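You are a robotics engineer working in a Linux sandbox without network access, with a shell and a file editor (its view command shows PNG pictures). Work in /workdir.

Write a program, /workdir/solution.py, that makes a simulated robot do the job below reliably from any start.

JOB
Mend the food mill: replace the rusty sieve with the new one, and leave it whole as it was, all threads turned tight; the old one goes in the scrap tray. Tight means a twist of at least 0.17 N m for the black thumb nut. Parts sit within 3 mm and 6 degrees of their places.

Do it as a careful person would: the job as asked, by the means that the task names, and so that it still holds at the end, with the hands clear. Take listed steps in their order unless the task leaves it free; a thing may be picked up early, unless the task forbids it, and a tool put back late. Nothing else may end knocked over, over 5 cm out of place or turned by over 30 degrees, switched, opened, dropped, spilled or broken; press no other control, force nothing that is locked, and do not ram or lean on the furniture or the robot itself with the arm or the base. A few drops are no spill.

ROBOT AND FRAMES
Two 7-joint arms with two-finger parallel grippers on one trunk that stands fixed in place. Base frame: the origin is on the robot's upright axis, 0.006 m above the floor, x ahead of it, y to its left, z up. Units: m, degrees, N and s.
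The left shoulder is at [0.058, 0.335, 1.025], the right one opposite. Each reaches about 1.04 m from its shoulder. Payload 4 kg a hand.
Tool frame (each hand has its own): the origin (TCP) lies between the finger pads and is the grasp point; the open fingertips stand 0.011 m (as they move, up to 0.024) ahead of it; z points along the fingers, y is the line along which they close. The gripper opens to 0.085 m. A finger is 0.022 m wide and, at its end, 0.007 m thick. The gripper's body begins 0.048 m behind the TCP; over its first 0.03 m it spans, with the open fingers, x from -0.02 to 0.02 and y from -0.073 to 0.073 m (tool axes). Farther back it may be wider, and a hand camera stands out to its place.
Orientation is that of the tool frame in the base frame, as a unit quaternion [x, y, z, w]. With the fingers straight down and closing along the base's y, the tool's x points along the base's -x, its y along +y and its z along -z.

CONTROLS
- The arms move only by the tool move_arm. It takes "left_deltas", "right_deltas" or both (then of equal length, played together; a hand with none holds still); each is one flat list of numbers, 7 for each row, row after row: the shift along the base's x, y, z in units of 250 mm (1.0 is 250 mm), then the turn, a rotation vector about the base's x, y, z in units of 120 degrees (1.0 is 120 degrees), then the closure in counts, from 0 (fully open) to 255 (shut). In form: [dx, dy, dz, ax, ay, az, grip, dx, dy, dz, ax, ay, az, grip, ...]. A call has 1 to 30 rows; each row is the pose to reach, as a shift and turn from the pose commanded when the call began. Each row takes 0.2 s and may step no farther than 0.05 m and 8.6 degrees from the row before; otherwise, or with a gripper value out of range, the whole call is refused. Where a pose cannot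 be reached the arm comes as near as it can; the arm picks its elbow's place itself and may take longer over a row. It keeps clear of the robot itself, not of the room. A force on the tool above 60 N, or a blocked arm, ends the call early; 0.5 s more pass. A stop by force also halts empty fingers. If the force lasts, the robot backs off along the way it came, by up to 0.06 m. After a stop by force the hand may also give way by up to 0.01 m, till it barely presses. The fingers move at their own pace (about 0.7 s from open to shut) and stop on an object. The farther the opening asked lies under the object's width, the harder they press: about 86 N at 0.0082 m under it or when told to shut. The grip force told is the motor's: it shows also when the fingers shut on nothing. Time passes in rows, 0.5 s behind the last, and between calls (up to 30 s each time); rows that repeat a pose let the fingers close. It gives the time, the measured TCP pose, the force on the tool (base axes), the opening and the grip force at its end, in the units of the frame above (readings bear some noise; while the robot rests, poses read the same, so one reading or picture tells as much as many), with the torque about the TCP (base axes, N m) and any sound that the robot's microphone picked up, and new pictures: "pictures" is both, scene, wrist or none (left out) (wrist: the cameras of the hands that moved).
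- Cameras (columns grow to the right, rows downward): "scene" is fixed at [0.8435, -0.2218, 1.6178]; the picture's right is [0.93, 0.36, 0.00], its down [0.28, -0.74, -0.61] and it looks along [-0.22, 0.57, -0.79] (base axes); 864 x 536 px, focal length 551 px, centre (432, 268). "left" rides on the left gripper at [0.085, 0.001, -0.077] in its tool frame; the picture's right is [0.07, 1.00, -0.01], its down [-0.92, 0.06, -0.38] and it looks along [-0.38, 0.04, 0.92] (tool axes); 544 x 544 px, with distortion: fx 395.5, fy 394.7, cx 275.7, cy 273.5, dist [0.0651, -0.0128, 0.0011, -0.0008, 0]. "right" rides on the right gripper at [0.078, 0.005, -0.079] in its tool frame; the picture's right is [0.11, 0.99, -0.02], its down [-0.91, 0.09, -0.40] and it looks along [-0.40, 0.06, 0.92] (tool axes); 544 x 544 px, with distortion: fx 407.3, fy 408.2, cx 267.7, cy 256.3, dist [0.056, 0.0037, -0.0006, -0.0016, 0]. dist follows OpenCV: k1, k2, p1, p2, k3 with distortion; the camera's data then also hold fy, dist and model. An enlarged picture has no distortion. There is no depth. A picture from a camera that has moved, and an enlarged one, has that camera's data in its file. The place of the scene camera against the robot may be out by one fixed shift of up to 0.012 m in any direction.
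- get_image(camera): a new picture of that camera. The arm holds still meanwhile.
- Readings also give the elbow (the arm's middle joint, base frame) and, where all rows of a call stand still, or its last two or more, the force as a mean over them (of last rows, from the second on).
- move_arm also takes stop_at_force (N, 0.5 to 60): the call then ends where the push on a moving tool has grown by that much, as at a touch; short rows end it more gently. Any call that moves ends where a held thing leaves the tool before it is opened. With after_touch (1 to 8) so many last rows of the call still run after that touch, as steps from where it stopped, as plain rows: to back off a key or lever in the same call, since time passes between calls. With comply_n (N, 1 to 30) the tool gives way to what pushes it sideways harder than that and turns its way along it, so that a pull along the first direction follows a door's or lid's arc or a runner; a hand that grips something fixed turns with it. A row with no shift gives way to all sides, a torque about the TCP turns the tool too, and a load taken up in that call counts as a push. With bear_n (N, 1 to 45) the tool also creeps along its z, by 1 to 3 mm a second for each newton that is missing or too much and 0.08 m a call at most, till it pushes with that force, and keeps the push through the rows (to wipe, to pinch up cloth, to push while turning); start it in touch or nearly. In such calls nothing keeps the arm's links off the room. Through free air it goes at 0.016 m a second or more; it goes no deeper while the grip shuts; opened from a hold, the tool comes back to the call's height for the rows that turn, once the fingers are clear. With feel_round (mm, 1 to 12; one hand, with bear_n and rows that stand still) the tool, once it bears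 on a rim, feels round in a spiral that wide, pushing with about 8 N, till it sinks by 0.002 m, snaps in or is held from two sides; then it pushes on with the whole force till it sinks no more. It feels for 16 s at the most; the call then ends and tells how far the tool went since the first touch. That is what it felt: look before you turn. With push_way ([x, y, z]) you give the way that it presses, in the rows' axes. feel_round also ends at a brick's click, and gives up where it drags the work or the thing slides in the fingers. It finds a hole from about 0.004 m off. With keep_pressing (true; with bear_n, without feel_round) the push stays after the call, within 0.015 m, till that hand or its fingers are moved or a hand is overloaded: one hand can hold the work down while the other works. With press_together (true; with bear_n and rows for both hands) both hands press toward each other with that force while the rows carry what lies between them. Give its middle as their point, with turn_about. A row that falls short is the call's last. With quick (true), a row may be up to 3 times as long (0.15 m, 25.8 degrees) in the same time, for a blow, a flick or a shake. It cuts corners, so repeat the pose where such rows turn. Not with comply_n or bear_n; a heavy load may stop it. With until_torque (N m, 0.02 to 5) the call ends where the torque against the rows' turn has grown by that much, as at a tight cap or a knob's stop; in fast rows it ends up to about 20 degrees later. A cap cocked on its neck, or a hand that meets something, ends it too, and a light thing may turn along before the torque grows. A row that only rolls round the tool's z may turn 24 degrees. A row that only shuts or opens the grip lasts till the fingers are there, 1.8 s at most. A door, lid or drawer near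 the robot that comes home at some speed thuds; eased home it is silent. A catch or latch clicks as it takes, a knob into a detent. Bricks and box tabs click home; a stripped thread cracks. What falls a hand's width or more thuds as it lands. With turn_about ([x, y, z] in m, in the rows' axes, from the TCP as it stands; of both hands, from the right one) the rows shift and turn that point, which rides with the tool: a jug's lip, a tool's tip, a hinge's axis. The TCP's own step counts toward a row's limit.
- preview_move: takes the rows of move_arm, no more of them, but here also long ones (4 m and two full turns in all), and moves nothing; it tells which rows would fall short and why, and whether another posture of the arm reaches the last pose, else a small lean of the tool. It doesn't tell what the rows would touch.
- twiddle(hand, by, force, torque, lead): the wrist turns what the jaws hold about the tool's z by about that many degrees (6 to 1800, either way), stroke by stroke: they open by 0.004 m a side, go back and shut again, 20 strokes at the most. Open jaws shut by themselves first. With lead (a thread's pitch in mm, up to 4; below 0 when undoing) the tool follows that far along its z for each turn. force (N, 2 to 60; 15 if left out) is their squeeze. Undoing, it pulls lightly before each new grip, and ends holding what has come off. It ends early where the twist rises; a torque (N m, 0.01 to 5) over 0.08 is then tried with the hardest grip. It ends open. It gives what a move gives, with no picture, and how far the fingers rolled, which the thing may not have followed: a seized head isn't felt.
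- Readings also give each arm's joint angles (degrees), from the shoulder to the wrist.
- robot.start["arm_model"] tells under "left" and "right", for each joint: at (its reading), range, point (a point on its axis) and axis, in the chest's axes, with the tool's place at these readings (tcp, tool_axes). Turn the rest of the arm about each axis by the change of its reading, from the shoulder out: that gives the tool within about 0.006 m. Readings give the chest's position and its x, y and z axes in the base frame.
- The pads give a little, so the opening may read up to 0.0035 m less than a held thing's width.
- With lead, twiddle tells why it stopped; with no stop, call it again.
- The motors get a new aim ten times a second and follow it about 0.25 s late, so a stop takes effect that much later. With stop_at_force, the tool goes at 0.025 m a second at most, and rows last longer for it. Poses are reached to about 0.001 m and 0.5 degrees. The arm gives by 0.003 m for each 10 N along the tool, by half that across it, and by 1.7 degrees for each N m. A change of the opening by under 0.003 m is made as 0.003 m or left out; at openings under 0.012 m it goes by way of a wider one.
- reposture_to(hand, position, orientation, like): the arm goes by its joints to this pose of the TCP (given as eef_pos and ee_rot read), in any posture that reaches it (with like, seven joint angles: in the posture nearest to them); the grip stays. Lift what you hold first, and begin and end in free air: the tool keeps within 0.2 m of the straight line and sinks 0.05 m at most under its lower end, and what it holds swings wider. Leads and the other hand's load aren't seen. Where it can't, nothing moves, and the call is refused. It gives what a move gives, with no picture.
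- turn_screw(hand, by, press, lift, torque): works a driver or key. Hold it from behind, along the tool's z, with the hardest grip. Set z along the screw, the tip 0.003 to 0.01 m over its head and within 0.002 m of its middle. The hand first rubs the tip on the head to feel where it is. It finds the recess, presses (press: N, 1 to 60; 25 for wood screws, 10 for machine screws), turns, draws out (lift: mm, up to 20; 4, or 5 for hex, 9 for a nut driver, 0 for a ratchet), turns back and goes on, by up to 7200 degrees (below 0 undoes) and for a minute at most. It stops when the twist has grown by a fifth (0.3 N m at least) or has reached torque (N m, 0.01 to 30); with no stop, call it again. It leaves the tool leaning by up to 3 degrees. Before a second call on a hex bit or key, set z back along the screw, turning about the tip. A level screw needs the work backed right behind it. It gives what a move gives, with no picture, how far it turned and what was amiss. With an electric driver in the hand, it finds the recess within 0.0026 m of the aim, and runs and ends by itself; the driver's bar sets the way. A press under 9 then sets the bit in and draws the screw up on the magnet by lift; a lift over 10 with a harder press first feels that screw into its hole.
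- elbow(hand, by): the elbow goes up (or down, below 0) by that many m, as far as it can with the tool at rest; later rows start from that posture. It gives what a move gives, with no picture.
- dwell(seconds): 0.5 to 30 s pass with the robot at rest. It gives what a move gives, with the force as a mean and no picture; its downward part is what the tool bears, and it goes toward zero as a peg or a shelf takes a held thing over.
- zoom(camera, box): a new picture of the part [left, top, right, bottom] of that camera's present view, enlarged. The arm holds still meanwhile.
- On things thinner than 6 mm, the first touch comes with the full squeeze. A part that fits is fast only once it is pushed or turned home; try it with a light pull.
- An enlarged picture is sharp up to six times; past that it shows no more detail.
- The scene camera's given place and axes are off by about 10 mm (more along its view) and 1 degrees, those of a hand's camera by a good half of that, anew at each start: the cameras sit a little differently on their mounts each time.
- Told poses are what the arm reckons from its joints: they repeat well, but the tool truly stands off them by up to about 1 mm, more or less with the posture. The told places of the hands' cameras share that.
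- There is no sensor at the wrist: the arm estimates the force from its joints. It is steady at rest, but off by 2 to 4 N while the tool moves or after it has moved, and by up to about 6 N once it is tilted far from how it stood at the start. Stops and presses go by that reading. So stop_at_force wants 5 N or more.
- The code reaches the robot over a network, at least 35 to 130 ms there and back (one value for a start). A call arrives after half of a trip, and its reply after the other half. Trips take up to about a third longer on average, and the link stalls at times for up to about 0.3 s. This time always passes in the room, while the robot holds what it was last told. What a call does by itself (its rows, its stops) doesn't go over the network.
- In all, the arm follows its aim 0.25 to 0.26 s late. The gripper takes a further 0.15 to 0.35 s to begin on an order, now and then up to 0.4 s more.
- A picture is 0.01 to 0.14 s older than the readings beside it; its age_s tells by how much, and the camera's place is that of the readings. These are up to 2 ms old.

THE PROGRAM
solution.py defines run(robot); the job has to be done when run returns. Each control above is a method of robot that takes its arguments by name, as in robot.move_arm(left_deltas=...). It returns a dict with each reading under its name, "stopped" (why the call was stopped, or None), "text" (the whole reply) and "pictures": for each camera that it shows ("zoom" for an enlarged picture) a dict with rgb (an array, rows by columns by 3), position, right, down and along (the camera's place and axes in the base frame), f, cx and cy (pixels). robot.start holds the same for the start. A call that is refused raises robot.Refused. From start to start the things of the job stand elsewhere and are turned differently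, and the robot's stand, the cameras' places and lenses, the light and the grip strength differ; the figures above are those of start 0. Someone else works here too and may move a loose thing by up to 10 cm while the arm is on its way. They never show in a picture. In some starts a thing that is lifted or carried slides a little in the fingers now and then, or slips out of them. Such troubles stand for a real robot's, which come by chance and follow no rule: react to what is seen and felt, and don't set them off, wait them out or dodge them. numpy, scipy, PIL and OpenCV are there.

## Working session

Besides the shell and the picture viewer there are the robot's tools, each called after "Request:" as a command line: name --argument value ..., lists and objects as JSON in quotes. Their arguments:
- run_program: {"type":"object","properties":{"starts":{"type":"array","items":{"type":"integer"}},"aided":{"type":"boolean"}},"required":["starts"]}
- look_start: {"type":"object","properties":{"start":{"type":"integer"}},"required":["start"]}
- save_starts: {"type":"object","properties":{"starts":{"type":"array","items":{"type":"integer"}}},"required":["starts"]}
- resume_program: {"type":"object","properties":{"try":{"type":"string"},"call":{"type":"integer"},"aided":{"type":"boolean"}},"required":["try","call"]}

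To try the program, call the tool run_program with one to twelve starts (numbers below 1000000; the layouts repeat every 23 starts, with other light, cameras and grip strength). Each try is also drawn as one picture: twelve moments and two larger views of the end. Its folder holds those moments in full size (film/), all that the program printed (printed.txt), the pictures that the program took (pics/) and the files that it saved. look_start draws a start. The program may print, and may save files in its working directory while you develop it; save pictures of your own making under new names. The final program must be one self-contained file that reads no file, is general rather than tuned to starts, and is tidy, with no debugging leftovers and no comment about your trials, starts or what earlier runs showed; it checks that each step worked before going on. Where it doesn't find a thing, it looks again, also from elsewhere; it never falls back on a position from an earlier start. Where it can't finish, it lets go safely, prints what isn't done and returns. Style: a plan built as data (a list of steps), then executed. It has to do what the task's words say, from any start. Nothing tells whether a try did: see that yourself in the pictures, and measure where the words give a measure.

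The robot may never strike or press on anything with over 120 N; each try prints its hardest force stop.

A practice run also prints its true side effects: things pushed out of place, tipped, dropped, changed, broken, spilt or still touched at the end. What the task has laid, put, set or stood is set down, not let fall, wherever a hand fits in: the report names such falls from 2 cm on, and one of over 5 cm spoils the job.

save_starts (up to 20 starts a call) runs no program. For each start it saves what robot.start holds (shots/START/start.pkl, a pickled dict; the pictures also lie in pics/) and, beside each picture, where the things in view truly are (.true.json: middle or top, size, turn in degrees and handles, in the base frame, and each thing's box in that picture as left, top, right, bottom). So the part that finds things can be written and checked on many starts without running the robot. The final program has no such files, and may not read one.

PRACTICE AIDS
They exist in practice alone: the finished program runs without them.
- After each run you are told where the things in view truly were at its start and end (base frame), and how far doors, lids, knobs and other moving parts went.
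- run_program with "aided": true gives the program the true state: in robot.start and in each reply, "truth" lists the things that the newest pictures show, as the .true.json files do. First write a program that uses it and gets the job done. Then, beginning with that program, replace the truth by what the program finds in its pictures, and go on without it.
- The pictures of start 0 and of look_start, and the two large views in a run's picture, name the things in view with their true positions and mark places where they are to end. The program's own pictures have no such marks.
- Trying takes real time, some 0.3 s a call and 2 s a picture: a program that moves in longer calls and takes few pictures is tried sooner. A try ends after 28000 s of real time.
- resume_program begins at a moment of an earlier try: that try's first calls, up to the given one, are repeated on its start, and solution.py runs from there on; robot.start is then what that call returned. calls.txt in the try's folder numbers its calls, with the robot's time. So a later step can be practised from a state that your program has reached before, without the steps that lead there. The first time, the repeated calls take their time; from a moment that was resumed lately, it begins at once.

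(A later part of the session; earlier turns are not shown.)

```bash
cd /workdir && cat src/h_job.py
```

```text
# --------------------------------------------------------------------------------------- job

NUT_ROOM = [(0.0, 0.045), (0.06, 0.04)]
WORKS_ROOM = [(-0.11, 0.035), (0.0, 0.085), (0.11, 0.035)]
NEAR, FAR = 0, 1
FREE_TURNS = 4                    # that a thumb nut surely makes before it comes to its seat
TIGHT, SAFE_TWIST = 0.17, 0.22


class Job(Bench):
    """The steps of the repair. Each can be begun again after it has raised Trouble."""

    def glimpse_mill(self, view):
        """Where the picture shows a blue bridge across a red handle, or None."""
        group = [part.at(upright((0.6, 0, ROUGH_TABLE)), ROUGH_SIZE) for part in (self.bowl, self.bridge)]
        pivot = centre_of(group[0])
        shifts = np.array([(x, y, 0) for x in steps_within(0.45, 0.008) for y in steps_within(1, 0.008)])
        near_red = ndimage.maximum_filter(view.colours["red"], int(0.25 * view.f / (view.camera.p - pivot)[2]))
        shifts = shifts[view.sample(near_red, view.project(pivot + shifts), 0) > 0.5]
        scores = np.array([colour_match(view, regrouped(group, pivot, vector=UP * yaw), shifts)
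                           for yaw in range(0, 360, 5)])
        if scores.size and scores.max() > 0.6:
            yaw, place = np.unravel_index(scores.argmax(), scores.shape)
            return group[0].pose.moved(shifts[place], UP * 5 * yaw)
        return None

    def first_views(self):
        yield View(self.robot.get_image(camera="scene")["pictures"]["scene"])
        for arm in self.arms:
            arm.reposture(Pose(arm.shoulder + (0.42, 0, 0.08), pointing(0, 45)))
        yield View(self.robot.get_image(camera="scene")["pictures"]["scene"])
        for arm in self.arms:
            yield arm.view()

    def find_mill(self):
        for scene in self.first_views():
            rough = self.glimpse_mill(scene)
            if rough:
                break
        else:
            raise Trouble("the mill is not to be seen")
        self.arm, idle = sorted(self.arms, key=lambda arm: apart(arm.shoulder, rough.p))
        idle.move([idle.aim.moved(EY * idle.sign * max(0, 0.2 - idle.sign * idle.aim.p[1]))])
        self.measure_mill(rough)
        scene.told = scene.told.moved(self.bowl.pose.p - rough.p)
        self.table = Table(self.bowl.pose.p)
        self.table.update(scene, apart(self.table.cells, self.bowl.pose.p) < 0.25)

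    def measure_mill(self, rough):
        """Get the mill's pose and size, and the true seat of the camera, from four sides."""
        arm, views, pixels, keys = self.arm, [], [], ring(0.09, RIM, 8)
        group = [part.at(rough, ROUGH_SIZE) for part in (self.bowl, self.bridge)]
        stands = [lambda mill: arm.viewpoint(mill(UP * RIM), 0.38),
                  lambda mill: arm.viewpoint(mill((0.04, 0, RIM)), 0.28, lean=40),
                  lambda mill: Pose(mill(UP * 0.19), pointing(arm.outward(mill.p) + 80, 0)),
                  lambda mill: Pose(mill(UP * 0.17), pointing(arm.outward(mill.p) - 80, 0))]
        for stand in stands:
            arm.reposture(stand(group[0].pose))
            views.append(arm.view())
            views[-1].error = views[0].error
            group = locate(views[-1], group, *((0.03, 3, 0.1) if pixels else (0.16, 40, 0.12)))
            if not group:
                raise Trouble("the mill does not show clearly")
            bowl, _ = refine(views[-1:], group, freedom(0.003, 0.01, 1, 2, 0.03))
            pixels.append(views[-1].project(bowl.outward(keys)))
            group = bowl, _ = calibrate(views, pixels, group, keys)
        group += search(views[0], [self.crank.at(bowl.pose, bowl.size)], 0.002, 180)[0]
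        own = [freedom(), freedom(0.0005, 0.0002, 0, 0.3), freedom(0.001, 0.0002, 0.3, 2)]
        for spans in ((6, 3, 2), (2, 2)):
            self.assemble(group[0])
            group = refine(views, group, freedom(0.005, 0.005, 0, 2, 0.02), own, self.nuts, True, spans)
        if min(part.share for part in group) < 0.55:
            raise Trouble("the pictures of the mill do not agree")
        arm.camera_error = views[0].error
        self.assemble(group[0])
        self.note([self.bowl, self.bridge, self.crank], group)
        self.crank_turn = wrap(self.crank.pose.yaw - self.bowl.pose.yaw)

    def assemble(self, bowl):
        """Take every part of the mill to be in its place on this bowl."""
        for part in self.mill:
            part.pose, part.size = bowl.pose, bowl.size
        ends = sorted((bowl.outward(EY * side * STUD_OUT) for side in (1, -1)),
                      key=lambda end: apart(end, self.arm.shoulder))
        for stud, nut, end in zip(self.studs, self.nuts, ends):
            stud.pose = Pose(end, bowl.pose.R)
            nut.pose = upright(self.seat_on(stud))
        self.old.pose, self.new.size = upright(bowl.outward(UP * SIEVE_SEAT)), bowl.size

    def survey_table(self):
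        for view, point in self.sweep():
            for thing in (self.new, self.tray):
                if not thing.pose:
                    self.sight_anew(view, thing, point)
            if self.new.pose and self.tray.pose:
                return
        raise Trouble(f"the {(self.tray if self.new.pose else self.new).name} is not to be seen")

    # The thumb nuts

    def seat_on(self, stud):
        return stud.outward(UP * NUT_SEAT)

    def stroke_at(self, stud):
        """The lean and half the sweep of the strokes that turn a nut on this stud."""
        lean = self.lean_for(self.nuts[0].at(upright(self.seat_on(stud), self.arm.outward(stud.pose.p) + 54)), 0, 54)
        return (lean + 3, 54) if lean else (0, 126)

    def inspect_nut(self, nut, stud, swerve):
        """Find a nut on its stud. Returns how high it stands over its seat."""
        self.open_round(nut)
        view = self.inspect(nut, lambda: self.grasp(nut, self.stroke_at(stud)[0], swerve, 0.03))
        seen = locate(view, [nut], 0.008, 18)
        if not seen:
            raise Trouble("the thumb nut does not stand on its stud")
        seat, ray = self.seat_on(stud), centre_of(seen[0]) - view.camera.p
        along = (seat - seen[0].pose.p)[:2] @ ray[:2] / (ray[:2] @ ray[:2])
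        nut.pose = seen[0].pose.moved(along * ray)
        return nut.pose.p[2] - seat[2]

    def swerve_at(self, nut):
        return wrap(self.arm.aim.yaw - self.arm.outward(nut.pose.p))

    def wind(self, nut, angle, pace=23):
        """Turn the gripped nut, following its thread."""
        self.arm.screw(nut.pose.p, angle, PITCH * nut.size, pace)
        nut.pose = nut.pose.moved(UP * PITCH * nut.size * angle / 360, UP * angle)

    def regrip(self, nut, swerve, squeeze):
        self.open_round(nut)
        self.arm.screw(nut.pose.p, NUT.period * round((swerve - self.swerve_at(nut)) / NUT.period))
        self.squeeze(nut, squeeze)

    def take_off_nut(self, end):
        nut, stud = self.nuts[end], self.studs[end]
        if nut in self.mill:
            self.unscrew(nut, stud)
        if self.load:
            self.park(NUT_ROOM)

    def unscrew(self, nut, stud):
        height = self.inspect_nut(nut, stud, 18 - self.stroke_at(stud)[1])
        lean, half = self.stroke_at(stud)
        free = nut.pose.p[2] + (THREAD + 0.0006) * nut.size - np.clip(height - 0.0015, 0, 0.005)
        self.reach_round(nut, self.grasp(nut, lean, 18 - half))
        self.squeeze(nut, HARDEST)
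        self.wind(nut, 30, pace=8)
        if not self.sight(self.arm.view(), nut):
            self.wind(nut, -30, pace=8)
            raise Trouble("the mill turns along with the thumb nut")
        self.wind(nut, half - self.swerve_at(nut))
        while nut.pose.p[2] < free:
            self.regrip(nut, -half, FIRM)
            self.wind(nut, half - self.swerve_at(nut))
        self.sight(self.arm.view(), stud)
        mill, before = self.mill, stud.pose.p
        self.hold([nut])
        self.lift(0.008)
        if not self.sight(self.look(), stud) or apart(stud.pose.p, before) > 0.0015:
            self.lift(-0.008)
            self.mill = mill
            self.let_go()
            raise Trouble("the thumb nut has not come off")

    def screw_on_nut(self, end):
        nut, stud = self.nuts[end], self.studs[end]
        lean, half = self.stroke_at(stud)
        if nut in self.mill:
            self.inspect_nut(nut, stud, half - 18)
            self.reach_round(nut, self.grasp(nut, lean, half - 18))
        else:
            self.set_nut_on(nut, stud, lean, half)
            for _ in range(FREE_TURNS * 180 // half):
                self.wind(nut, -half - self.swerve_at(nut))
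                self.regrip(nut, half, FIRM)
        self.tighten(nut, stud, half)
        self.lift(0.03)
        if self.inspect_nut(nut, stud, 0) > 0.0015:
            raise Trouble("the thumb nut sticks above its seat")

    def set_nut_on(self, nut, stud, lean, half):
        self.fetch([nut], lean, FIRM)
        aside = -0.012 * toward(self.arm.outward(stud.pose.p) + half)
        view = self.inspect(stud, lambda: self.holding_at(self.seat_on(stud) + aside + UP * 0.028, half))
        seen = locate(view, [stud], 0.001, behind=self.others([stud]))
        seat = self.seat_on(seen[0] if seen else stud)
        if not self.lower(self.holding_at(seat + UP * (THREAD * nut.size - 0.0005), half), 0.01):
            raise Trouble("the thumb nut does not go over its stud")
        self.load = {}
        self.mill.append(nut)

    def twist_let_go(self, nut):
        """Open the fingers, and give the twist that they had kept up on the nut."""
        held = self.arm.reading("torque")[2]
        self.open_round(nut)
        return held - self.arm.reading("torque")[2]

    def tighten(self, nut, stud, half):
        """Turn the nut on, bearing down on it to keep the mill still, till it is tight."""
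        lowest, yaw = nut.pose.p[2] - 8 * PITCH, self.bowl.pose.yaw
        while nut.pose.p[2] > lowest and abs(wrap(self.bowl.pose.yaw - yaw)) < 10:
            self.squeeze(nut, HARDEST)
            self.lift(-0.002)
            gained = self.wind_to_resistance(nut, stud, half)
            if (gained + self.twist_let_go(nut)) / 2 > SAFE_TWIST:
                return
            self.lift(0.002)
            self.regrip(nut, half, HARDEST)
        raise Trouble("the thumb nut does not get tight")

    def wind_to_resistance(self, nut, stud, half):
        """Make a stroke in steps, till the twist is high or the mill turns along.

        Returns by how much the twist has grown over the last steps.
        """
        twists, gained = [self.arm.reading("torque")[2]], 0.0
        while self.swerve_at(nut) > -half and gained < 2 * TIGHT:
            yaw = self.bowl.pose.yaw
            self.wind(nut, -6 if gained > TIGHT else -18, pace=6.5)
            twists.append(self.arm.reading("torque")[2])
            gained = max(twists[-2:]) - min(twists[-7:])
            if not self.sight(self.arm.view(), stud) or wrap(yaw - self.bowl.pose.yaw) > 1:
                break
        return gained

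    # The works and the sieves

    def fetch(self, things, least=EASY_LEAN, squeeze=HARDEST):
        """Take the things into the hand by the first of them, unless they are there already."""
        thing = things[0]
        if self.held is thing:
            return
        self.open_round(thing)
        rise = 0.03 if thing.kind is NUT else 0.06
        view = self.inspect(thing, lambda: self.grasp(thing, self.lean_for(thing, least), rise=rise))
        if thing in self.mill:
            seen = locate(view, [thing], 0.004, thing.kind.period / 2, behind=self.others([thing]))
            if not seen:
                raise Trouble(f"the {thing.name} is not in its place in the mill")
            self.note([thing], seen)
        self.take(things, self.grasp(thing, self.lean_for(thing, least)), squeeze)

    def lift_out_works(self):
        if self.crank in self.mill:
            self.fetch(self.works)
            self.lift(0.04)
        if self.load:
            self.park(WORKS_ROOM)

    def scrap_old_sieve(self):
        def place(rise=0.0):
            return self.tray.pose(UP * (TRAY_FLOOR + rise))

        if not self.load:
            self.inspect(self.tray, lambda: self.arm.viewpoint(place(), 0.3))
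        needed = self.lean_for(self.old.at(upright(place())))
        self.fetch([self.old], min(needed, STEEPEST_IN_BOWL))
        tilt = max(0, needed - STEEPEST_IN_BOWL)

        def tool(rise=0.0):
            middle = place(rise + 0.052 * np.sin(np.radians(tilt)))
            return Pose(middle, turn(toward(self.arm.outward(middle) - 90) * tilt)) * self.holding_at(middle).moved(-middle)

        self.inspect(self.tray, lambda: tool(0.06).moved(-0.03 * toward(self.arm.outward(place()))))
        self.lower(tool())
        self.let_go()

    def fit_new_sieve(self):
        def tool(rise=0.0):
            return self.holding_at(self.bowl.outward(UP * SIEVE_SEAT) + UP * rise)

        self.fetch([self.new])
        self.inspect(self.bowl, lambda: tool(0.1))
        if not self.lower(tool(), 0.012):
            raise Trouble("the new sieve does not go down to its seat")
        self.let_go()
        self.mill.append(self.new)

    def put_back_works(self):
        def tool(rise=0.0):
            held = self.load[self.bridge]
            return self.bowl.pose.moved(UP * rise) * held.inverse()

        self.fetch(self.works)
        self.inspect(self.bowl, lambda: tool(0.075).moved(self.bowl.pose.R[:, 0] * 0.025))
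        if not self.lower(tool(), 0.028):
            raise Trouble("the bridge does not go down over the studs")
        for part in self.works:
            part.pose = upright(self.bowl.pose.p, part.pose.yaw)
        self.mill += self.works
        self.let_go()

    def recover(self):
        """After a trouble, keep what is still held, let go of all else, and back off."""
        if not self.table:
            return
        if self.load and not self.pinches(self.held):
            self.load = {}
        if not self.load:
            self.arm.grip(max(self.arm.asked, min(self.arm.opening + 0.011, 0.045)))
        self.arm.move([self.arm.aim.moved(UP * 0.03)], pace=0.012)

    def stand_clear(self):
        self.arm.move([self.arm.aim.moved(UP * 0.03)])
        self.overlook(self.bowl.pose.p)


PLAN = [
    ("find the mill", Job.find_mill),
    ("find the new sieve and the scrap tray", Job.survey_table),
    ("take off the near thumb nut", Job.take_off_nut, NEAR),
    ("take off the far thumb nut", Job.take_off_nut, FAR),
    ("lift out the crank, bridge and paddle", Job.lift_out_works),
    ("put the rusty sieve in the scrap tray", Job.scrap_old_sieve),
    ("lay the new sieve in the bowl", Job.fit_new_sieve),
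    ("put back the crank, bridge and paddle", Job.put_back_works),
    ("screw the far thumb nut tight", Job.screw_on_nut, FAR),
    ("screw the near thumb nut tight", Job.screw_on_nut, NEAR),
    ("stand clear", Job.stand_clear),
]


def attempt(job, step, details):
    for _ in range(5):
        try:
            step(job, *details)
            return True
        except Trouble as trouble:
            print(f"Trouble: {trouble}")
            job.recover()
    return False


def run(robot):
    job = Job(robot)
    for index, (_, step, *details) in enumerate(PLAN):
        if not attempt(job, step, details):
            print("Not done:", "; ".join(title for title, *_ in PLAN[index:]))
            return
```

```bash
cd /workdir && cat src/d_find.py src/e_table.py dbg.py mk.sh exp.py tl.py
```

```text
def steps_within(span, step):
    count = int(np.ceil(span / step))
    return np.linspace(-span, span, 2 * count + 1)


def regrouped(things, pivot, shift=(0, 0, 0), vector=(0, 0, 0), growth=0.0):
    """The things turned and enlarged about the pivot as one, then shifted."""
    R = turn(vector)
    return [thing.at(Pose(pivot + shift + R @ (thing.pose.p - pivot) * (1 + growth),
                          R @ thing.pose.R), thing.size * (1 + growth)) for thing in things]


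def outline(things, eye, behind=()):
    """Points and tangents of the edges that show from the eye."""
    edges = [thing.edges(eye, [*things, *behind]) for thing in things]
    return (np.vstack([thing.outward(points) for thing, (points, _) in zip(things, edges)]),
            np.vstack([tangents @ thing.pose.R.T for thing, (_, tangents) in zip(things, edges)]))


def centre_of(thing):
    return thing.outward(thing.shapes[0].points.mean(0))


def colour_match(view, things, shifts=np.zeros((1, 3))):
    """How well the marks of the things show their colours, for each shift."""
    matches = [view.sample(view.colours[colour], view.project(thing.outward(points) + shifts[:, None]),
                           0.3).mean(1)
               for thing in things for colour, points in thing.kind.marks.items()]
    return np.prod(np.array(matches) + 0.02, axis=0) ** (1 / len(matches)) if matches else 1.0


def search(view, things, radius, twist=0.0, growth=0.0, behind=(), axis=UP, count=1):
    """Try a group of things on a grid of shifts across the axis, turns about it and sizes.

    Returns the likeliest groups, each narrowed down on ever finer grids.
    """
    pivot, eye = centre_of(things[0]), view.camera.p
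    extent = np.linalg.norm(outline(things, eye)[0] - pivot, axis=1).max()
    pixel = np.linalg.norm(pivot - eye) / view.f
    step = max(1.5 * pixel, min(radius / 5, extent / 5, 0.009))
    across = np.linalg.svd([axis])[2][1:]
    grid = np.array(list(itertools.product(steps_within(radius, step), repeat=2)))
    shifts = grid[np.hypot(*grid.T) <= radius + step / 2] @ across
    angles, factors = steps_within(twist, np.degrees(step / extent)), steps_within(growth, step / extent)
    maps = view.edge_maps(int(np.ceil(0.6 * step / pixel)))
    scores = np.zeros((len(angles), len(factors), len(shifts)))
    for rows, angle in zip(scores, angles):
        group = regrouped(things, pivot, vector=axis * angle)
        points, tangents = outline(group, eye, behind if radius < 0.03 else ())
        if len(points):
            few = np.linspace(0, len(points) - 1, 40 + 30 * len(things)).astype(int)
            layers = np.round(bearing(view.normals(points[few], tangents[few]).T) / 15) % 12
            for row, factor in zip(rows, factors):
                places = points[few] + (points[few] - pivot) * factor + shifts[:, None]
                row[:] = view.sample(maps, view.project(places), 0.2, layers.astype(int)).mean(1)
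            rows *= 0.1 + colour_match(view, group, shifts)
    found = []
    for _ in range(count):
        a, f, s = np.unravel_index(scores.argmax(), scores.shape)
        group = regrouped(things, pivot, shifts[s], axis * angles[a], factors[f])
        if step > 2.5 * pixel:
            slack = 2 * step / extent
            group, = search(view, group, 2 * step, min(twist, np.degrees(slack)),
                            min(growth, 1.5 * slack), behind, axis)
        found.append(group)
        scores[..., np.linalg.norm(shifts - shifts[s], axis=1) < extent / 2] = 0
    return found


def freedom(shift=0.0, rise=0.0, tilt=0.0, twist=0.0, growth=0.0):
    return np.array([shift, shift, rise, tilt, tilt, twist, growth])


def refine(views, things, together, each=None, behind=(), calibrate=False, spans=(4, 2, 2)):
    """Fit things that may move as one group and, within it, each by itself.

    Returns them at their new poses, each with the share of its edges that was confirmed.
    """
    spreads = np.array([together, *(each or [freedom()] * len(things))])
    free, pivot = spreads > 0, centre_of(things[0])

    def build(x):
        values = np.zeros(spreads.shape)
        values[free] = x[:free.sum()]
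        whole, *own = values
        parts = [regrouped([thing], centre_of(thing), v[:3], v[3:6], v[6])[0]
                 for thing, v in zip(things, own)]
        return regrouped(parts, pivot, whole[:3], whole[3:6], whole[6])

    camera = [0.005] * 3 + [0.5] * 3 if calibrate else []
    x, counts, shares = fit(views, build, [*spreads[free], *camera], spans, behind, calibrate)
    for view in views if calibrate else ():
        view.error = view.error * Pose().moved(x[-6:-3], x[-3:])
    fitted = build(x)
    for thing, count, share in zip(fitted, counts, shares):
        thing.visible, thing.share = count, share
    return fitted


def credit(things):
    return np.average([thing.share for thing in things],
                      weights=[thing.visible + 1e-6 for thing in things])


def locate(view, things, radius, twist=0.0, growth=0.0, behind=(), each=None):
    """The group of things as it stands within radius of where it is expected, or None."""
    together = freedom(shift=0.003, twist=3 * (twist > 0), growth=0.02 * (growth > 0))
    near = radius < 0.05
    groups = search(view, things, radius, twist, growth, behind, count=1 if near else 3)
    best, least = None, 0.5
    for group in [things] * near + groups:
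        if colour_match(view, group) > (0.2 if near else 0.5):
            group = refine([view], group, together, each, behind)
            if credit(group) > least:
                best, least = group, credit(group) + 0.02
    return best


def calibrate(views, pixels, group, keys):
    """Find how the hand's camera truly sits, and where the group of things then stands.

    `pixels` tells for each view where it shows the points `keys` of the group's first thing.
    """
    pivot = centre_of(group[0])
    spreads = np.r_[freedom(0.03, 0.03, 0, 5, 0.1), [0.006] * 3, [0.6] * 3]

    def state(x):
        x = x * spreads
        return regrouped(group, pivot, x[:3], x[3:6], x[6]), Pose().moved(x[7:10], x[10:])

    def misfit(x):
        things, error = state(x)
        return np.r_[x, np.ravel([view.project(things[0].outward(keys), view.told * error)
                                  for view in views]) - np.ravel(pixels)]

    things, error = state(least_squares(misfit, np.zeros(len(spreads))).x)
    for view in views:
        view.error = error
    return things


class Table:
    """A map of where the table's top has been seen to be bare."""

    CELL = 0.005

    def __init__(self, middle):
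        offsets = steps_within(0.8, self.CELL)
        self.cells = middle + np.dstack([*np.meshgrid(offsets, offsets, indexing="ij"),
                                         np.zeros((len(offsets),) * 2)])
        self.height, self.bare = middle[2], np.zeros(self.cells.shape[:2], bool)

    def update(self, view, seeds=None):
        """Take as bare the smooth, light patches of the picture that lie on known table."""
        slope = np.linalg.norm(np.dstack(view.slopes), axis=2)
        sharp = cv2.morphologyEx(slope, cv2.MORPH_TOPHAT, np.ones((9, 9)))
        pixels, known = view.project(self.cells), self.bare if seeds is None else seeds
        light = np.exp(view.tones).mean(2) - 60
        usual = view.sample(light, pixels[known], 0)
        if not usual.any():
            return
        smooth = (sharp < 0.006 + 2.5 * view.grain) & (light > 0.35 * np.median(usual[usual > 0]))
        cores, count = ndimage.label(cv2.erode((smooth & ~view.covered).astype(np.uint8), disc(4)))
        labels = view.sample(cv2.dilate(cores.astype(np.int16), disc(5)), pixels, -1)
        seen = labels >= 0
        votes = np.bincount(labels[known & (labels > 0)], minlength=count + 1)
        sizes = np.bincount(labels[seen], minlength=count + 1)
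        table = votes > (np.maximum(0.4 * sizes, 20) if seeds is None else votes.max() - 1)
        self.bare[seen] = table[labels[seen]]

    def margin(self, points):
        """How far the table is bare round these points."""
        index = np.round((points - self.cells[0, 0])[..., :2] / self.CELL).astype(int)
        index = np.clip(index, 0, len(self.bare) - 1)
        return ndimage.distance_transform_edt(self.bare)[tuple(index.T)] * self.CELL




# ======== dev wrapper
import pickle,sys,os,glob,time,traceback
def _mm(v): return '('+' '.join('%.1f'%x for x in np.array(v)*1000)+')'
class _Spy:
    def __init__(s,r): s.r=r;s.n=0;s.start=r.start;s.Refused=r.Refused;s.clock=r.start.get('clock');s.job=None;s.truth=r.start.get('truth')
    def __getattr__(s,name):
        f=getattr(s.r,name)
        def g(**k):
            s.n+=1;r=f(**k);s.clock=r.get('clock',s.clock)
            if name in('zoom','get_image'): s.truth=r.get('truth')
            extra=[l for l in r['text'].split('\n') if l and not l.startswith(('left','right','chest','clock','zoom','pictures','truth'))]
            if extra and name not in('zoom','get_image'): _log('    !!',name,' | '.join(extra)[:260])
            return r
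        return g
_S=None;_L=None
def _log(*a):
    global _L
    _L=_L or open('log.txt','w');print('%d %.0f'%(_S.n,_S.clock or 0),*a,file=_L,flush=True)
def _state(a):
    return 'p%s e%s r%.1f F%s Tz%.2f w%.1f g%.0f j%s'%(_mm(a.pose.p),_mm(a.pose.p-a.aim.p),np.linalg.norm(turn_between(a.pose.R,a.aim.R)),a.reading('ft_force').round(0).astype(int).tolist(),a.reading('torque')[2],a.opening*1000,a.reading('grip_force'),a.reading('joint angles').round().astype(int).tolist())
def _wrap(cls,name,fn):
    f=getattr(cls,name)
    def g(s,*a,**k):
        r=f(s,*a,**k);fn(s,r,a,k);return r
    setattr(cls,name,g)
_wrap(Arm,'send',lambda s,r,a,k:a[0] and _log('   ',sys._getframe(2).f_code.co_name,len(a[0]),_state(s)))
_wrap(Arm,'reposture',lambda s,r,a,k:_log('    repo',_mm(s.pose.p-a[0].p),_state(s)))
def _things(j): return [(t.name,t.pose and (t.pose.p,t.pose.R),t.size,t in j.load,t in j.mill) for t in j.things]
def _save(s,v,a,k):
    v.n=_S.n;_log('  view')
    pickle.dump(dict(png=cv2.imencode('.png',v.rgb)[1],f=v.f,centre=v.centre,told=(v.told.p,v.told.R),error=(v.error.p,v.error.R),tool=(s.pose.p,s.pose.R,s.opening),things=_things(_S.job),truth=_S.truth,bare=_S.job.table and np.packbits(_S.job.table.bare)),open('v%03d.pkl'%_S.n,'wb'))
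_wrap(Arm,'view',_save)
_N={'bridge':('blue mill bridge',(0,0,0.085)),'thumb nut':('black thumb nut',(0,0,0.01)),'rusty sieve':('rusty sieve',(0,0,0.012)),'new sieve':('new sieve',(0,0,0.012)),'crank':('mill crank',(0.03,0,0.1128))}
def _note(s,r,a,k):
    for t in a[1]:
        if t.pose and t.share:
            e=''
            if _S.truth and t.name in _N:
                c=[(t.outward(_N[t.name][1])-x['centre'],x) for x in _S.truth if x['name']==_N[t.name][0]]
                if c: d,x=min(c,key=lambda c:np.linalg.norm(c[0]));e=' err%s true yaw %s tilt %s'%(_mm(d),x['yaw'],x.get('tilt'))
            _log('  seen',t.name,_mm(t.pose.p),'yaw %.1f tilt %.1f size %.3f share %.2f'%(t.pose.yaw,t.pose.tilt,t.size,t.share)+e)
_wrap(Bench,'note',_note)
_wrap(Bench,'sight',lambda s,r,a,k:r or _log('  NOT SIGHTED',a[1].name))
for _n in('look','hold'): _wrap(Bench,_n,lambda s,r,a,k:[_log('  held',t.name,_mm(p(UP*t.kind.grip*t.size)),p.axis.round(3)) for t,p in s.load.items()])
_wrap(Job,'inspect_nut',lambda s,r,a,k:_log('  nut height %.2f'%(r*1000),_mm(a[0].pose.p),'off stud',_mm(a[0].pose.p-s.seat_on(a[1])),[(x['centre'],x['yaw']) for x in _S.truth or [] if 'nut' in x['name']]))
_loc=locate
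def locate(v,th,*a,**k):
    r=_loc(v,th,*a,**k)
    if th[0].name=='stud': _log('  stud',r and (_mm(r[0].pose.p-th[0].pose.p),round(float(r[0].share),2)))
    return r
_wrap(Job,'twist_let_go',lambda s,r,a,k:_log('  twist %.2f'%r,'z %.1f'%(1000*(a[0].pose.p[2]-s.seat_on(s.studs[0])[2]))))
_wrap(Job,'measure_mill',lambda s,r,a,k:_log('  cam',_mm(s.arm.camera_error.p),turn_between(np.eye(3),s.arm.camera_error.R).round(2)))
_wrap(Job,'wind_to_resistance',lambda s,r,a,k:_log('  gained %.2f'%r))
_ti=Trouble.__init__
def _tinit(s,*a): _ti(s,*a);_log('TROUBLE',*a)
Trouble.__init__=_tinit
def _dump(j,i):
    def P(p): return p and (p.p,p.R)
    pickle.dump(dict(step=i,n=_S.n,start=_S.start,side=j.arm.side,aim=P(j.arm.aim),asked=j.arm.asked,err=P(j.arm.camera_error),reply=j.arm.reply,things=_things(j),
      load=[(j.things.index(t),P(p)) for t,p in j.load.items()],table=(j.table.cells,j.table.bare,j.table.height),rest={k:v for k,v in vars(j).items() if isinstance(v,(float,int,bool,np.ndarray))}),open('state%d.pkl'%i,'wb'))
def _restore(j,d):
    j.arm=a=[a for a in j.arms if a.side==d['side']][0];a.aim=Pose(*d['aim']);a.asked=d['asked'];a.camera_error=Pose(*d['err']);a.reply=d['reply']
    for t,x in zip(j.things,d['things']): t.pose=x[1] and Pose(*x[1]);t.size=x[2]
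    j.mill=[t for t,x in zip(j.things,d['things']) if x[4]];j.load={j.things[i]:Pose(*p) for i,p in d['load']}
    j.table=Table(np.zeros(3));j.table.cells,j.table.bare,j.table.height=d['table'];vars(j).update(d['rest']);_S.n=d['n']
_run=run
def run(robot):
    global _S
    _S=_Spy(robot);d=None
    if RESUME: d=pickle.load(open('/workdir/runs/'+RESUME,'rb'));_S.start=d['start']
    def init(s,r,a,k):
        _S.job=s
        if d:_restore(s,d)
    _wrap(Job,'__init__',init)
    def mk(i,title,f):
        def g(j,*a):
            if j.table and not os.path.exists('state%d.pkl'%i): _dump(j,i)
            _log('STEP',i,title,'real %.0f'%(time.time()-t0));return f(j,*a)
        return g
    t0=time.time()
    PLAN[:]=[(t,mk(i,t,f),*a) for i,(t,f,*a) in enumerate(PLAN)][d['step'] if d else 0:LAST]
    try: _run(_S)
    except Exception: _log(traceback.format_exc());print(traceback.format_exc()[-500:])
    _log('END real %.0f'%(time.time()-t0))
#!/bin/bash
# mk.sh final | mk.sh [LAST] [RESUME]
cd /workdir; cat src/*.py > solution.py
if [ "$1" != final ]; then cat dbg.py >> solution.py; echo "LAST=${1:-None}; RESUME='$2'" >> solution.py; fi
python3 -c "import runpy;runpy.run_path('solution.py')"

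def run(robot):
    global _S
    _S=_Spy(robot);d=pickle.load(open('/workdir/runs/'+RESUME,'rb'));now=robot.start;_S.start=d['start']
    j=_S.job=Job(_S);_restore(j,d);a=j.arm;a.reply=now;a.aim=a.pose;a.asked=0.01
    nut,stud=j.nuts[1],j.studs[1];j.mill.append(nut)
    nut.pose=upright(j.seat_on(stud),a.pose.yaw)
    j.open_round(nut);j.sight(a.view(),stud);nut.pose=upright(j.seat_on(stud),a.pose.yaw);lean,half=j.stroke_at(stud)
    def st(): return '%.2f/%.1f'%(a.reading('torque')[2],j.bowl.pose.yaw)
    for sq,dz,n in ((LIGHT,0,14),(FIRM,0,5),(FIRM,-.0015,5),(FIRM,.001,5)):
        a.move([j.grasp(nut,lean,half)]);j.squeeze(nut,sq)
        if dz: a.move([a.aim.moved(UP*dz)])
        j.sight(a.view(),stud);y0=j.bowl.pose.yaw
        o=[st()]
        for i in range(n):
            j.wind(nut,j.swerve_at(nut)-9,pace=8);j.sight(a.view(),stud);o.append(st())
            if abs(j.bowl.pose.yaw-y0)>8: break
        f=a.reading('ft_force');g=a.reading('grip_force');tw=j.twist_let_go(nut)
        a.view();t=max([t for t in _S.truth if 'nut' in t['name']],key=lambda t:t['centre'][2])
        nut.pose=upright(j.seat_on(stud),t['yaw']+18)
        print(sq,dz,g,f,' '.join(o),'twist %.2f'%tw,'nut rel',round(t['yaw']-j.bowl.pose.yaw))
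from dev import *
import re
run,step=sys.argv[1:3];lim=int(sys.argv[3]) if len(sys.argv)>3 else 1500
on=False;o='';last=None
for l in open(f'runs/{run}/log.txt'):
    if ' STEP ' in l: on=l.split()[3] in step.split(',')
    if not on: continue
    w=l.split();m=re.search(r'p\((\S+) (\S+) (\S+)\).*F\[(.*)\] Tz(\S+) w\S+ g(\d+)',l)
    if ' STEP ' in l: o+=f'\n[{w[0]} STEP {w[3]}]'
    elif m:
        last=m
        if w[2]=='screw' and m[6]!='0': o+=f' {"S" if int(w[3])>5 else ""}{float(m[5])*100:.0f}'+(f'(F{m[4].replace(" ","")})' if int(w[3])>5 else '')
        if w[2]=='move' and m[6]!='0' and int(w[3])<3: o+=f' P{float(m[5])*100:.0f}(F{m[4].replace(" ","")})'
    elif w[2:3]==['view']:
        tr=P(f'runs/{run}/v{int(w[0]):03d}.pkl')['truth'];p=np.array([float(last[i]) for i in (1,2,3)])/1000
        if tr and T(tr,'black thumb nut') and T(tr,'food mill bowl'):
            t=min(T(tr,'black thumb nut'),key=lambda t:np.linalg.norm(t['centre']-p));b=T(tr,'food mill bowl')[0];s=f'<{b["yaw"]:.0f} z{(t["centre"][2]-b["centre"][2])*1000:.0f}>';rel=(t['yaw']-b['yaw'])%360
            if s!=globals().get('ps'): o+=s
            ps=s
    elif w[2:3] in(['gained'],['twist']): o+=f' {w[2][0]}={w[3]}'+(f' r{globals().get("rel",0):.0f} |{w[0]}' if w[2]=='twist' else '')
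    elif 'NOT SIGHTED' in l: o+='?'
    elif 'TROUBLE' in l: o+=' !!'+' '.join(w[3:10])
print(run,o[:lim])
```

```bash
cd /workdir && ls && ls -d runs/* 2>/dev/null | tail -30; cat t11.py; cat shots/0/pics/000_scene.true.json | head -150
```

```text
cal.pkl
dbg.py
dev.py
dims.py
ed.py
exp.py
lay.py
lib0.py
mk.sh
pics
pk.py
runs
rv.py
sheet.py
shots
show.py
solution.py
src
start0
t1.py
t10.py
t11.py
t2.py
t3.py
t4.py
t5.py
t6.py
t7.py
t8.py
t9.py
tl.py
v
runs/012_start22
runs/013_start22
runs/014_start22
runs/015_start16
runs/015_start17
runs/015_start22
runs/015_start8
runs/016_start0
runs/016_start16
runs/016_start22
runs/017_start0
runs/017_start16
runs/017_start17
runs/017_start22
runs/018_start0
runs/018_start16
runs/018_start17
runs/018_start22
runs/019_start0
runs/019_start16
runs/019_start17
runs/019_start22
runs/020_start0
runs/021_start17
runs/022_start1
runs/022_start18
runs/022_start2
runs/022_start3
runs/022_start4
runs/022_start5
from dev import *
G=ALL();globals().update(G)
def truth(s):
    o=[]
    for f in glob.glob(f'/workdir/shots/{s}/pics/*.true.json'):
        d=json.load(open(f));o+=d if isinstance(d,list) else d.get('things',d)
    return o
if __name__=='__main__':
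  for s in range(23):
    tr=truth(s);b=T(tr,'blue mill bridge')[0];c=np.array(b['centre']);sg=np.sign(c[1]);idle=np.array([.058,-.335*sg,1.025]);own=idle*(1,-1,1)
    n=min((c+toward(b['yaw']+a)*.1 for a in (90,-90)),key=lambda p:apart(p,own))
    print(s,c[:2],'yaw',b['yaw'],'idle d %.3f bearing %.0f'%(apart(c,idle),(bearing(idle-c)-b['yaw'])%360),'outward %.0f'%((bearing(n-own)-b['yaw'])%360))
  m=P('shots/0/start.pkl')['arm_model']['right'];print([j['range'] for j in (m['joints'] if 'joints' in m else [v for v in m.values() if isinstance(v,dict)])])
{"time_s": 0.0, "things": [{"name": "food mill bowl", "centre": [0.586, 0.601, 0.761], "size": [0.28, 0.221, 0.093], "yaw": -56.0, "tilt": 0, "foot_top_z": [0.714, 0.807], "box": [409, 134, 517, 243]}, {"name": "new sieve", "centre": [0.718, 0.376, 0.725], "size": [0.097, 0.097, 0.022], "yaw": 21.0, "tilt": 0, "foot_top_z": [0.714, 0.737], "box": [455, 277, 505, 319]}, {"name": "mill paddle", "centre": [0.616, 0.557, 0.774], "size": [0.087, 0.087, 0.077], "yaw": -56.0, "tilt": 0, "foot_top_z": [0.735, 0.813], "box": [442, 196, 483, 224]}, {"name": "blue mill bridge", "centre": [0.616, 0.557, 0.793], "size": [0.02, 0.221, 0.009], "yaw": -56.0, "tilt": 0, "foot_top_z": [0.789, 0.798], "box": [409, 181, 517, 206]}, {"name": "black thumb nut", "centre": [0.535, 0.502, 0.807], "size": [0.024, 0.024, 0.019], "yaw": -56.0, "tilt": 0, "foot_top_z": [0.798, 0.816], "box": [410, 189, 423, 203]}, {"name": "black thumb nut", "centre": [0.697, 0.612, 0.808], "size": [0.024, 0.024, 0.019], "yaw": 162.0, "tilt": 0, "foot_top_z": [0.798, 0.817], "box": [504, 173, 516, 188]}, {"name": "mill crank", "centre": [0.632, 0.534, 0.819], "size": [0.078, 0.022, 0.039], "yaw": -56.0, "tilt": 0, "foot_top_z": [0.799, 0.839], "box": [458, 180, 477,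 214]}, {"name": "rusty sieve", "centre": [0.616, 0.557, 0.744], "size": [0.097, 0.097, 0.022], "yaw": -56.0, "tilt": 0, "foot_top_z": [0.733, 0.755], "box": [440, 199, 485, 224]}, {"name": "scrap", "top": [0.864, 0.178, 0.718], "size": [0.147, 0.147], "yaw": -36.0}, {"name": "tablecloth clip", "centre": [0.636, -0.12, 0.736], "size": [0.03, 0.042, 0.04], "yaw": 39.0, "tilt": 0, "foot_top_z": [0.716, 0.756], "box": [300, 519, 325, 536]}]}
```

View /workdir/start0/pics/000_scene.png

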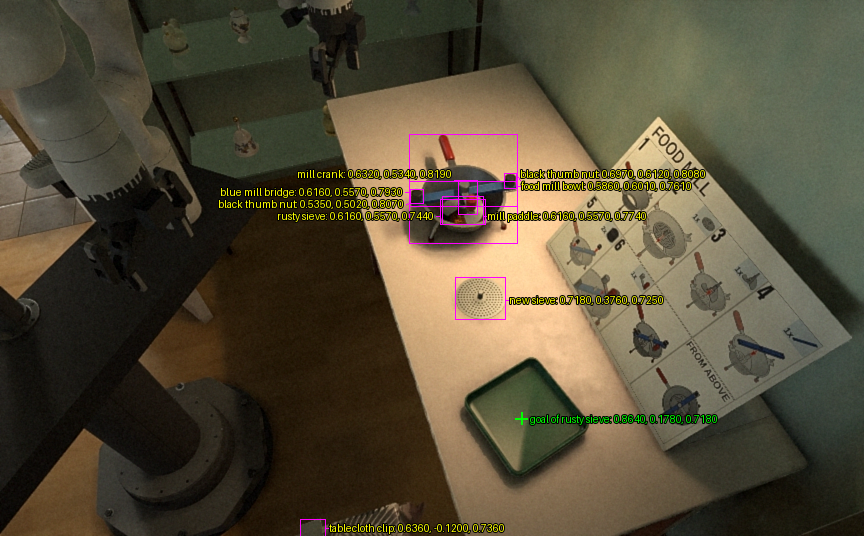

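```bash
cd /workdir && python3 t11.py; for s in 1 2 4 5 18; do python3 tl.py 022_start$s 8,9 900; done
```

```text
0 [0.616 0.557] yaw -56.0 idle d 1.052 bearing 294 outward 75
1 [0.583 0.553] yaw -48.0 idle d 1.032 bearing 287 outward 67
2 [0.669 0.359] yaw -92.0 idle d 0.925 bearing 321 outward 95
3 [0.553 0.6  ] yaw -51.0 idle d 1.058 bearing 293 outward 77
4 [0.684 0.449] yaw -38.0 idle d 1.003 bearing 269 outward 42
5 [0.591 0.603] yaw -60.0 idle d 1.079 bearing 300 outward 86
6 [0.614 0.59 ] yaw -63.0 idle d 1.079 bearing 302 outward 87
7 [0.576 0.626] yaw 8.0 idle d 1.092 bearing 234 outward 12
8 [0.648 0.507] yaw -37.0 idle d 1.028 bearing 272 outward 47
9 [0.662 0.572] yaw -33.0 idle d 1.090 bearing 269 outward 49
10 [0.538 0.563] yaw -45.0 idle d 1.018 bearing 287 outward 66
11 [0.646 0.598] yaw -28.0 idle d 1.103 bearing 266 outward 46
12 [0.528 0.584] yaw -19.0 idle d 1.032 bearing 262 outward 38
13 [0.542 0.553] yaw -29.0 idle d 1.011 bearing 270 outward 46
14 [0.557 0.584] yaw -22.0 idle d 1.046 bearing 263 outward 41
15 [0.572 0.471] yaw -69.0 idle d 0.956 bearing 306 outward 82
16 [0.658 0.552] yaw -67.0 idle d 1.071 bearing 303 outward 86
17 [ 0.669 -0.442] yaw -126.0 idle d 0.988 bearing 254 outward 121
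18 [ 0.648 -0.375] yaw -93.0 idle d 0.923 bearing 223 outward 89
19 [0.596 0.644] yaw -14.0 idle d 1.117 bearing 255 outward 36
20 [0.576 0.567] yaw -21.0 idle d 1.040 bearing 261 outward 37
21 [0.608 0.446] yaw -87.0 idle d 0.955 bearing 322 outward 100
22 [0.551 0.591] yaw -56.0 idle d 1.049 bearing 298 outward 82
[]
022_start1 
[169 STEP 8]<-46 z-38><-46 z75> S0(F-2,-1,4) S5(F0,0,-1) S6(F0,-1,0) S-11(F-2,1,1) S-13(F-1,0,1) P7(F-1,0,4) 0<-47 z50> g=0.07 t=0.00 r126 |204 P-8(F-1,1,3) 5 -6 -4 1 -4 -6 -5<-47 z49> -7 -14 -3 1 1 -17 -12 -6 0 g=0.17 t=0.00 r210 |241 P-1(F-1,-2,2) -13<-46 z49> -15 -6 -6 -7<-47 z49> -3 -6 6<-47 z47> -7 -6 0 -2 4 -1 4<-47 z46> g=0.11 t=-0.03 r312 |276 P-10(F0,1,3) -5<-46 z48> 3 -1<-47 z48> 20 11<-48 z48> 0<-53 z48>? g=0.21 t=0.06 r235 |293 P-21(F0,-1,5) 17<-68 z48>? g=0.38 t=0.27 r233 |300?
[307 STEP 9]<-68 z-38><-68 z73> S3(F-3,-1,4) S-15(F-2,0,2) S0(F-2,0,2) S3(F-1,-1,2) S4(F0,0,0) P-8(F0,0,4) 1<-69 z50> -4 -3 4 -9 -1 2 1<-69 z49> -7 -8 4<-69 z48> -5 -2 -5 g=0.06 t=-0.01 r169 |367 P-9(F0,-1,4) -1<-70 z49> 4 -3 -13 0 -1 -11 3 -2 7 1 -6 1 -5 1 -5 g=0.07 t=0.00 r266 |404 P-13(F-1,-4,5) -5<-70 z48> -5<-71 z48> -9 -6 -4 4 9<-82 z48> g=0.18 t=0.13 r153 |423 !!the thumb nut does not get tigh
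022_start2 
[218 STEP 8]<-91 z-38><-91 z76> S-13(F-1,1,-4) S-4(F1,2,-1) S-11(F0,1,-1) S-11(F1,2,-3) S-9(F-3,-1,0) S-5(F0,0,-1) S-6(F-2,0,-1) S-11(F-2,2,0) S-10(F-1,1,-3) S-24(F-1,2,0) S1(F2,1,-1) S-1(F0,-2,0) S-9(F-2,2,-1) P-4(F-2,0,1) 0<-90 z50> -12 -13 -9 -7 -11<-90 z49> g=0.06 t=0.04 r233 |295 P-5(F-1,0,1) -14<-90 z50> -9<-90 z49> -7<-90 z50> -12 2 -15 g=0.17 t=0.01 r125 |312 P-3(F0,2,1) -3 -9 -5 -10<-90 z49> -10<-90 z48> -2 g=0.08 t=0.06 r16 |329 P-2(F0,3,1) 5<-90 z50> -4<-90 z49> -6 2 6 -13 g=0.19 t=0.03 r268 |346 P-14(F-1,0,1) -8 3 -9 10 25<-91 z49> g=0.39 t=0.28 r192 |361<-90 z49>
[364 STEP 9]<-90 z-38><-90 z76> S-9(F0,2,-1) S-13(F-1,2,0) S-2(F-2,-1,2) S-14(F-1,1,-2) S-1(F-2,2,0) P-3(F-1,1,3) -1<-91 z51> g=0.02 t=0.01 r184 |398 P-12(F-3,-2,2) -1<-92 z51> -1 -4 -14 -3<-92 z50> 0 -9 -2 -7<-92 z49> -10<-92 z50> -2 0 -11 -1 -5 g=0.10 t=0.01 r275 |433 P-5(F-1,-1,2) 1 -2 -2<-92 z49> 2 0 -7<-93 z48
022_start4 
[224 STEP 8]<-38 z-39><-38 z74> S-1(F1,-1,1) S-3(F-1,1,-1) S-4(F1,0,2) S-9(F0,-1,-1) S5(F2,1,-1) S1(F0,1,0) S-10(F-2,2,1) S12(F-1,0,-1) S2(F0,0,-3) S-4(F2,0,0) S-7(F0,0,-1) S1(F-2,-1,-1) S-1(F0,2,0) P-8(F-1,-1,4) 2<-42 z49> g=0.10 t=0.18 r331 |291 P-19(F-1,1,2) -10 -4 -3 6 -6 -1 -7 -3 -6<-43 z49> g=0.04 t=-0.05 r205 |314 P-14(F-1,2,3) -9<-42 z49> -1 7 -1 0 -4 10 -3 g=0.14 t=-0.01 r97 |335 P11(F-2,-2,4) 0 -7 -8 -2<-42 z48> 5 -3 g=0.13 t=0.04 r349 |352 P-4(F-1,0,3) 5 -2 -7 -7 10 -1 g=0.17 t=0.08 r241 |369 P2(F-2,1,1) -11 -9 1<-43 z48> -2 5 14 g=0.25 t=0.19 r134 |386 P-10(F-2,0,2) 16<-54 z48>? g=0.26 t=0.16 r128 |393 P0(F-1,0,3) 10<-70 z48>? g=0.10 t=0.10 r125 |400 P-5(F-1,-1,2) 20<-87 z48>? g=0.25 t=0.15 r125 |407 P-3(F-4,1,6) 11<-103 z48>? g=0.14 t=0.29 r123 |414 P-8(F-3,1,3) 9<-120 z48>? g=0.17 t=0.15 r122 |421 P-12(F0,1,3) 6<-136 z48>? g=0.18 t=0.24 r121 |428 P5(F0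,0,3) 25<-154 z48>? g
022_start5 
[219 STEP 8]<-29 z-38><-29 z74> S-13(F1,0,0) S-3(F-2,2,1) S-4(F0,1,-1) S-18(F0,4,1) S-6(F1,-1,0) P-11(F0,0,3) -16<-30 z49> g=0.05 t=0.04 r83 |254 P-8(F-2,-1,4) -16 -2 -3 -11 -6 -7 -15 -7 5 -13 -13 -19<-30 z48> -10 -19 -18 -20 -17 g=0.03 t=0.01 r162 |293 P-21(F1,2,2) -15 -14 -5 -27 -8 -9 -14 -31 -7 -16 -8 -8 -12 -32 -11 -20 -23 -11<-29 z48> -7 -20 -22 -15 -22 -21 g=0.01 t=-0.16 r269 |346 P-12(F-2,0,5) -15 -17<-29 z47> -9 -20 -25 -8 -5 -2 -9 -13 -14 -17 -3 -7 -12 -15 g=0.05 t=-0.01 r17 |383 P-20(F1,-1,2) 1<-30 z47> -14 -6 -13 -13 -4<-30 z46> -21<-30 z47> -9<-37 z47> g=0.12 t=0.03 r264 |404 P-17(F-1,0,3) -19 g=0.02 t=-0.01 r247 |411 P-8(F2,0,5) -17 -17<-40 z46> g=0.00 t=0.02 r214 |420 !!the thumb nut does not get tight
[425 STEP 8]<-40 z47> P-14(F3,0,6) -14<-40 z46> -13<-43 z46> g=0.01 t=0.06 r181 |437 P-20(F0,1,5) -4 -17 -11<-48 z46> g=0.09 t=0.02 r132 |448 P-10(F0,2,5) -12<-51 z46> g=0.0
022_start18 
[175 STEP 8]<-80 z-37><-80 z74> S-15(F-1,1,0) S5(F-2,-1,1) S-24(F1,0,1) S-22(F-1,-1,-1) S-17(F-1,-1,-1) P-5(F-1,-1,2) 3<-81 z49> -5 3 -6 -4 13 2 3 1 8 g=0.14 t=0.07 r354 |228 P-3(F-1,-2,3) -6 7<-81 z48> -2 2 9 -5 -8 -2 -4 -2 10 -8 7 14 -5 -13 9 g=0.22 t=0.00 r96 |267 P-3(F-2,-1,4) 1 21 24 10 11 7<-82 z48> -4 0 -2 g=0.04 t=-0.03 r331 |290 P-15(F-1,-2,3) 7 9 -9 0<-82 z47> -5 -5 -1 -5<-83 z47> 2 -1 -17 -15 8 9 -10 -16 7 1 9 5 1 g=0.21 t=-0.11 r73 |337 P-7(F1,0,1) 10 -1 -3 1 g=0.08 t=-0.07 r1 |350 P15(F-1,0,3) 6<-84 z47> -3 -11<-94 z47> g=0.08 t=-0.01 r318 |361 !!the thumb nut does not get tight
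[366 STEP 8]<-95 z47> P0(F-1,0,4) -14<-111 z47>? g=0.14 t=0.07 r317 |376 P-8(F0,0,3) 20<-128 z47>? g=0.28 t=0.16 r316 |383?
[390 STEP 9]<-121 z-40>?<-118 z-41> P-8(F-2,-2,12) !!something is in the way at the
[400 STEP 9]<-118 z-40> !!something is in the way at the
[407 STEP 9] !!something is in the 
```

```bash
cd /workdir && ls runs; grep -l twiddle runs/*/calls.txt; grep -h twiddle runs/*/calls.txt | head -20 | cut -c1-250; for f in $(grep -l twiddle runs/*/calls.txt); do d=$(dirname $f); echo == $d; head -c 1500 $d/printed.txt; done
```

```text
003_start22
004_start22
005_start22
006_start22
007_start22
008_start22
009_start22
010_start22
011_start22
012_start22
013_start22
014_start22
015_start16
015_start17
015_start22
015_start8
016_start0
016_start16
016_start22
017_start0
017_start16
017_start17
017_start22
018_start0
018_start16
018_start17
018_start22
019_start0
019_start16
019_start17
019_start22
020_start0
021_start17
022_start1
022_start18
022_start2
022_start3
022_start4
022_start5
runs/006_start22/calls.txt
runs/014_start22/calls.txt
4 81.5 s twiddle
6 156.7 s twiddle
21 248.3 s twiddle
23 319.2 s twiddle
312 502.8 s twiddle
== runs/006_start22
at | clock: 4.0 ; eef_pos: [0.465, 0.5325, 0.8296] ; ee_rot: [0.469, 0.883, 0.0, 0.002] ; ft_force: [0.2, 0.2, 1.9] ; torque: [0.04, -0.04, 0.03] ; width: 0.0413 ; grip_force: 0.0
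twiddle | clock: 81.5 ; eef_pos: [0.4624, 0.5322, 0.8331] ; ee_rot: [-0.457, 0.889, 0.003, 0.001] ; ft_force: [-0.4, 0.5, 1.0] ; torque: [-0.11, -0.07, 0.07] ; width: 0.0381 ; grip_force: 0.1 ; fingers rolled: -830.0 ; strokes: 6
   T food mill bowl [0.519, 0.638, 0.763] -56.0 0 [0.713, 0.812] {}
   T black thumb nut [0.463, 0.532, 0.815] 54.0 0 [0.805, 0.825] {}
   T black thumb nut [0.637, 0.648, 0.814] 46.0 0 [0.804, 0.824] {}
twiddle | clock: 156.7 ; eef_pos: [0.4615, 0.5283, 0.8359] ; ee_rot: [-0.459, 0.888, -0.001, 0.004] ; ft_force: [0.3, 0.3, -1.1] ; torque: [-0.08, 0.01, 0.08] ; width: 0.0381 ; grip_force: 0.1 ; fingers rolled: -720.0 ; strokes: 5
   T food mill bowl [0.511, 0.636, 0.763] -53.0 0 [0.713, 0.812] {}
   T black thumb nut [0.462, 0.528, 0.817] 52.0 0 [0.807, 0.827] {}
   T black thumb nut [0.629, 0.654, 0.814] 49.0 0 [0.804, 0.824] {}
up | clock: 158.1 ; eef_pos: [0.4612, 0.5288, 0.8763] ; ee_rot: [-0.46, 0.888, -0.001, 0.004] ; ft_force: [2.1, -1.2, -1.5] ; torque: [0.2, 0.24, 0.06] ; width: 0.0178 ; grip_force: 0.0
down | clock: 166.7 ; eef_pos: [0.3602, 0.6195, 0.7372] ; ee_rot: [0.471, 0.882, 0.0, -0.001] ; ft_force: [0.8, -0.4, 2.6] ; torque: [-0.11, -0.03, 0.2] ; width: 0.0185 ; grip_force: 0.0 ; stopped in row 1 (left hand): the force on the tool changed by as much as wa== runs/014_start22
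open 165.9 0.1 0.0347  |     [('bowl', [0.519, 0.634, 0.763], -56.0, 0), (' nut', [0.465, 0.527, 0.812], 130.0, 0), (' nut', [0.39, 0.71, 0.723], -99.0, 0)]
back -34.3 0.0 0.0347  |tw | clock: 502.8 ; eef_pos: [0.4659, 0.5271, 0.8273] ; ee_rot: [0.975, 0.222, -0.012, -0.005] ; ft_force: [1.5, 1.3, 0.2] ; torque: [-0.27, 0.21, 0.13] ; width: 0.0381 ; grip_force: 0.1 ; fingers rolled: 1.0 ; strokes: 2 ; stopped: the twist at the wrist rose to the torque asked for
     [('bowl', [0.519, 0.633, 0.763], -55.0, 0), (' nut', [0.465, 0.527, 0.812], 120.0, 0), (' nut', [0.39, 0.71, 0.723], -99.0, 0)]
shut 179.8 0.02 0.0255  |15.3
 -168.3 0.03 0.0255  | -156.3 0.01 0.0255  | -144.5 0.2 0.0255  | -132.2 0.16 0.0255  |open -132.2 0.03 0.0339  |     [('bowl', [0.518, 0.633, 0.763], -57.0, 0), (' nut', [0.461, 0.528, 0.812], 118.0, 0), (' nut', [0.39, 0.71, 0.723], -99.0, 0)]
shut -132.2 -0.06 0.0255  |29.7
 -121.0 0.47 0.0255  | -108.7 0.35 0.0255  | -96.8 0.44 0.0255  | -84.9 0.28 0.0255  |open -84.6 0.08 0.0347  |     [('bowl', [0.518, 0.633, 0.763], -57.0, 0), (' nut', [0.461, 0.529, 0.812], 112.0, 0), (' nut', [0.39, 0.71, 0.723], -99.0, 0)]
shut -84.6 0.03 0.0255  |78.8
 -73.4 0.61 0.0255  | -61.9 0.63 0.0255  | -50.1 0.91 0.0255  | -38.1 0.62 0.0259  |open -38.1 -0.05 0.0339  |     [('bowl', [0.518, 0.634, 0.763], -57.0, 0), (' nut', [0.461, 0.529, 0.812], 84.0, 0), (' nut', [0.39, 0.71, 0.723], -99.0, 0)]
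```

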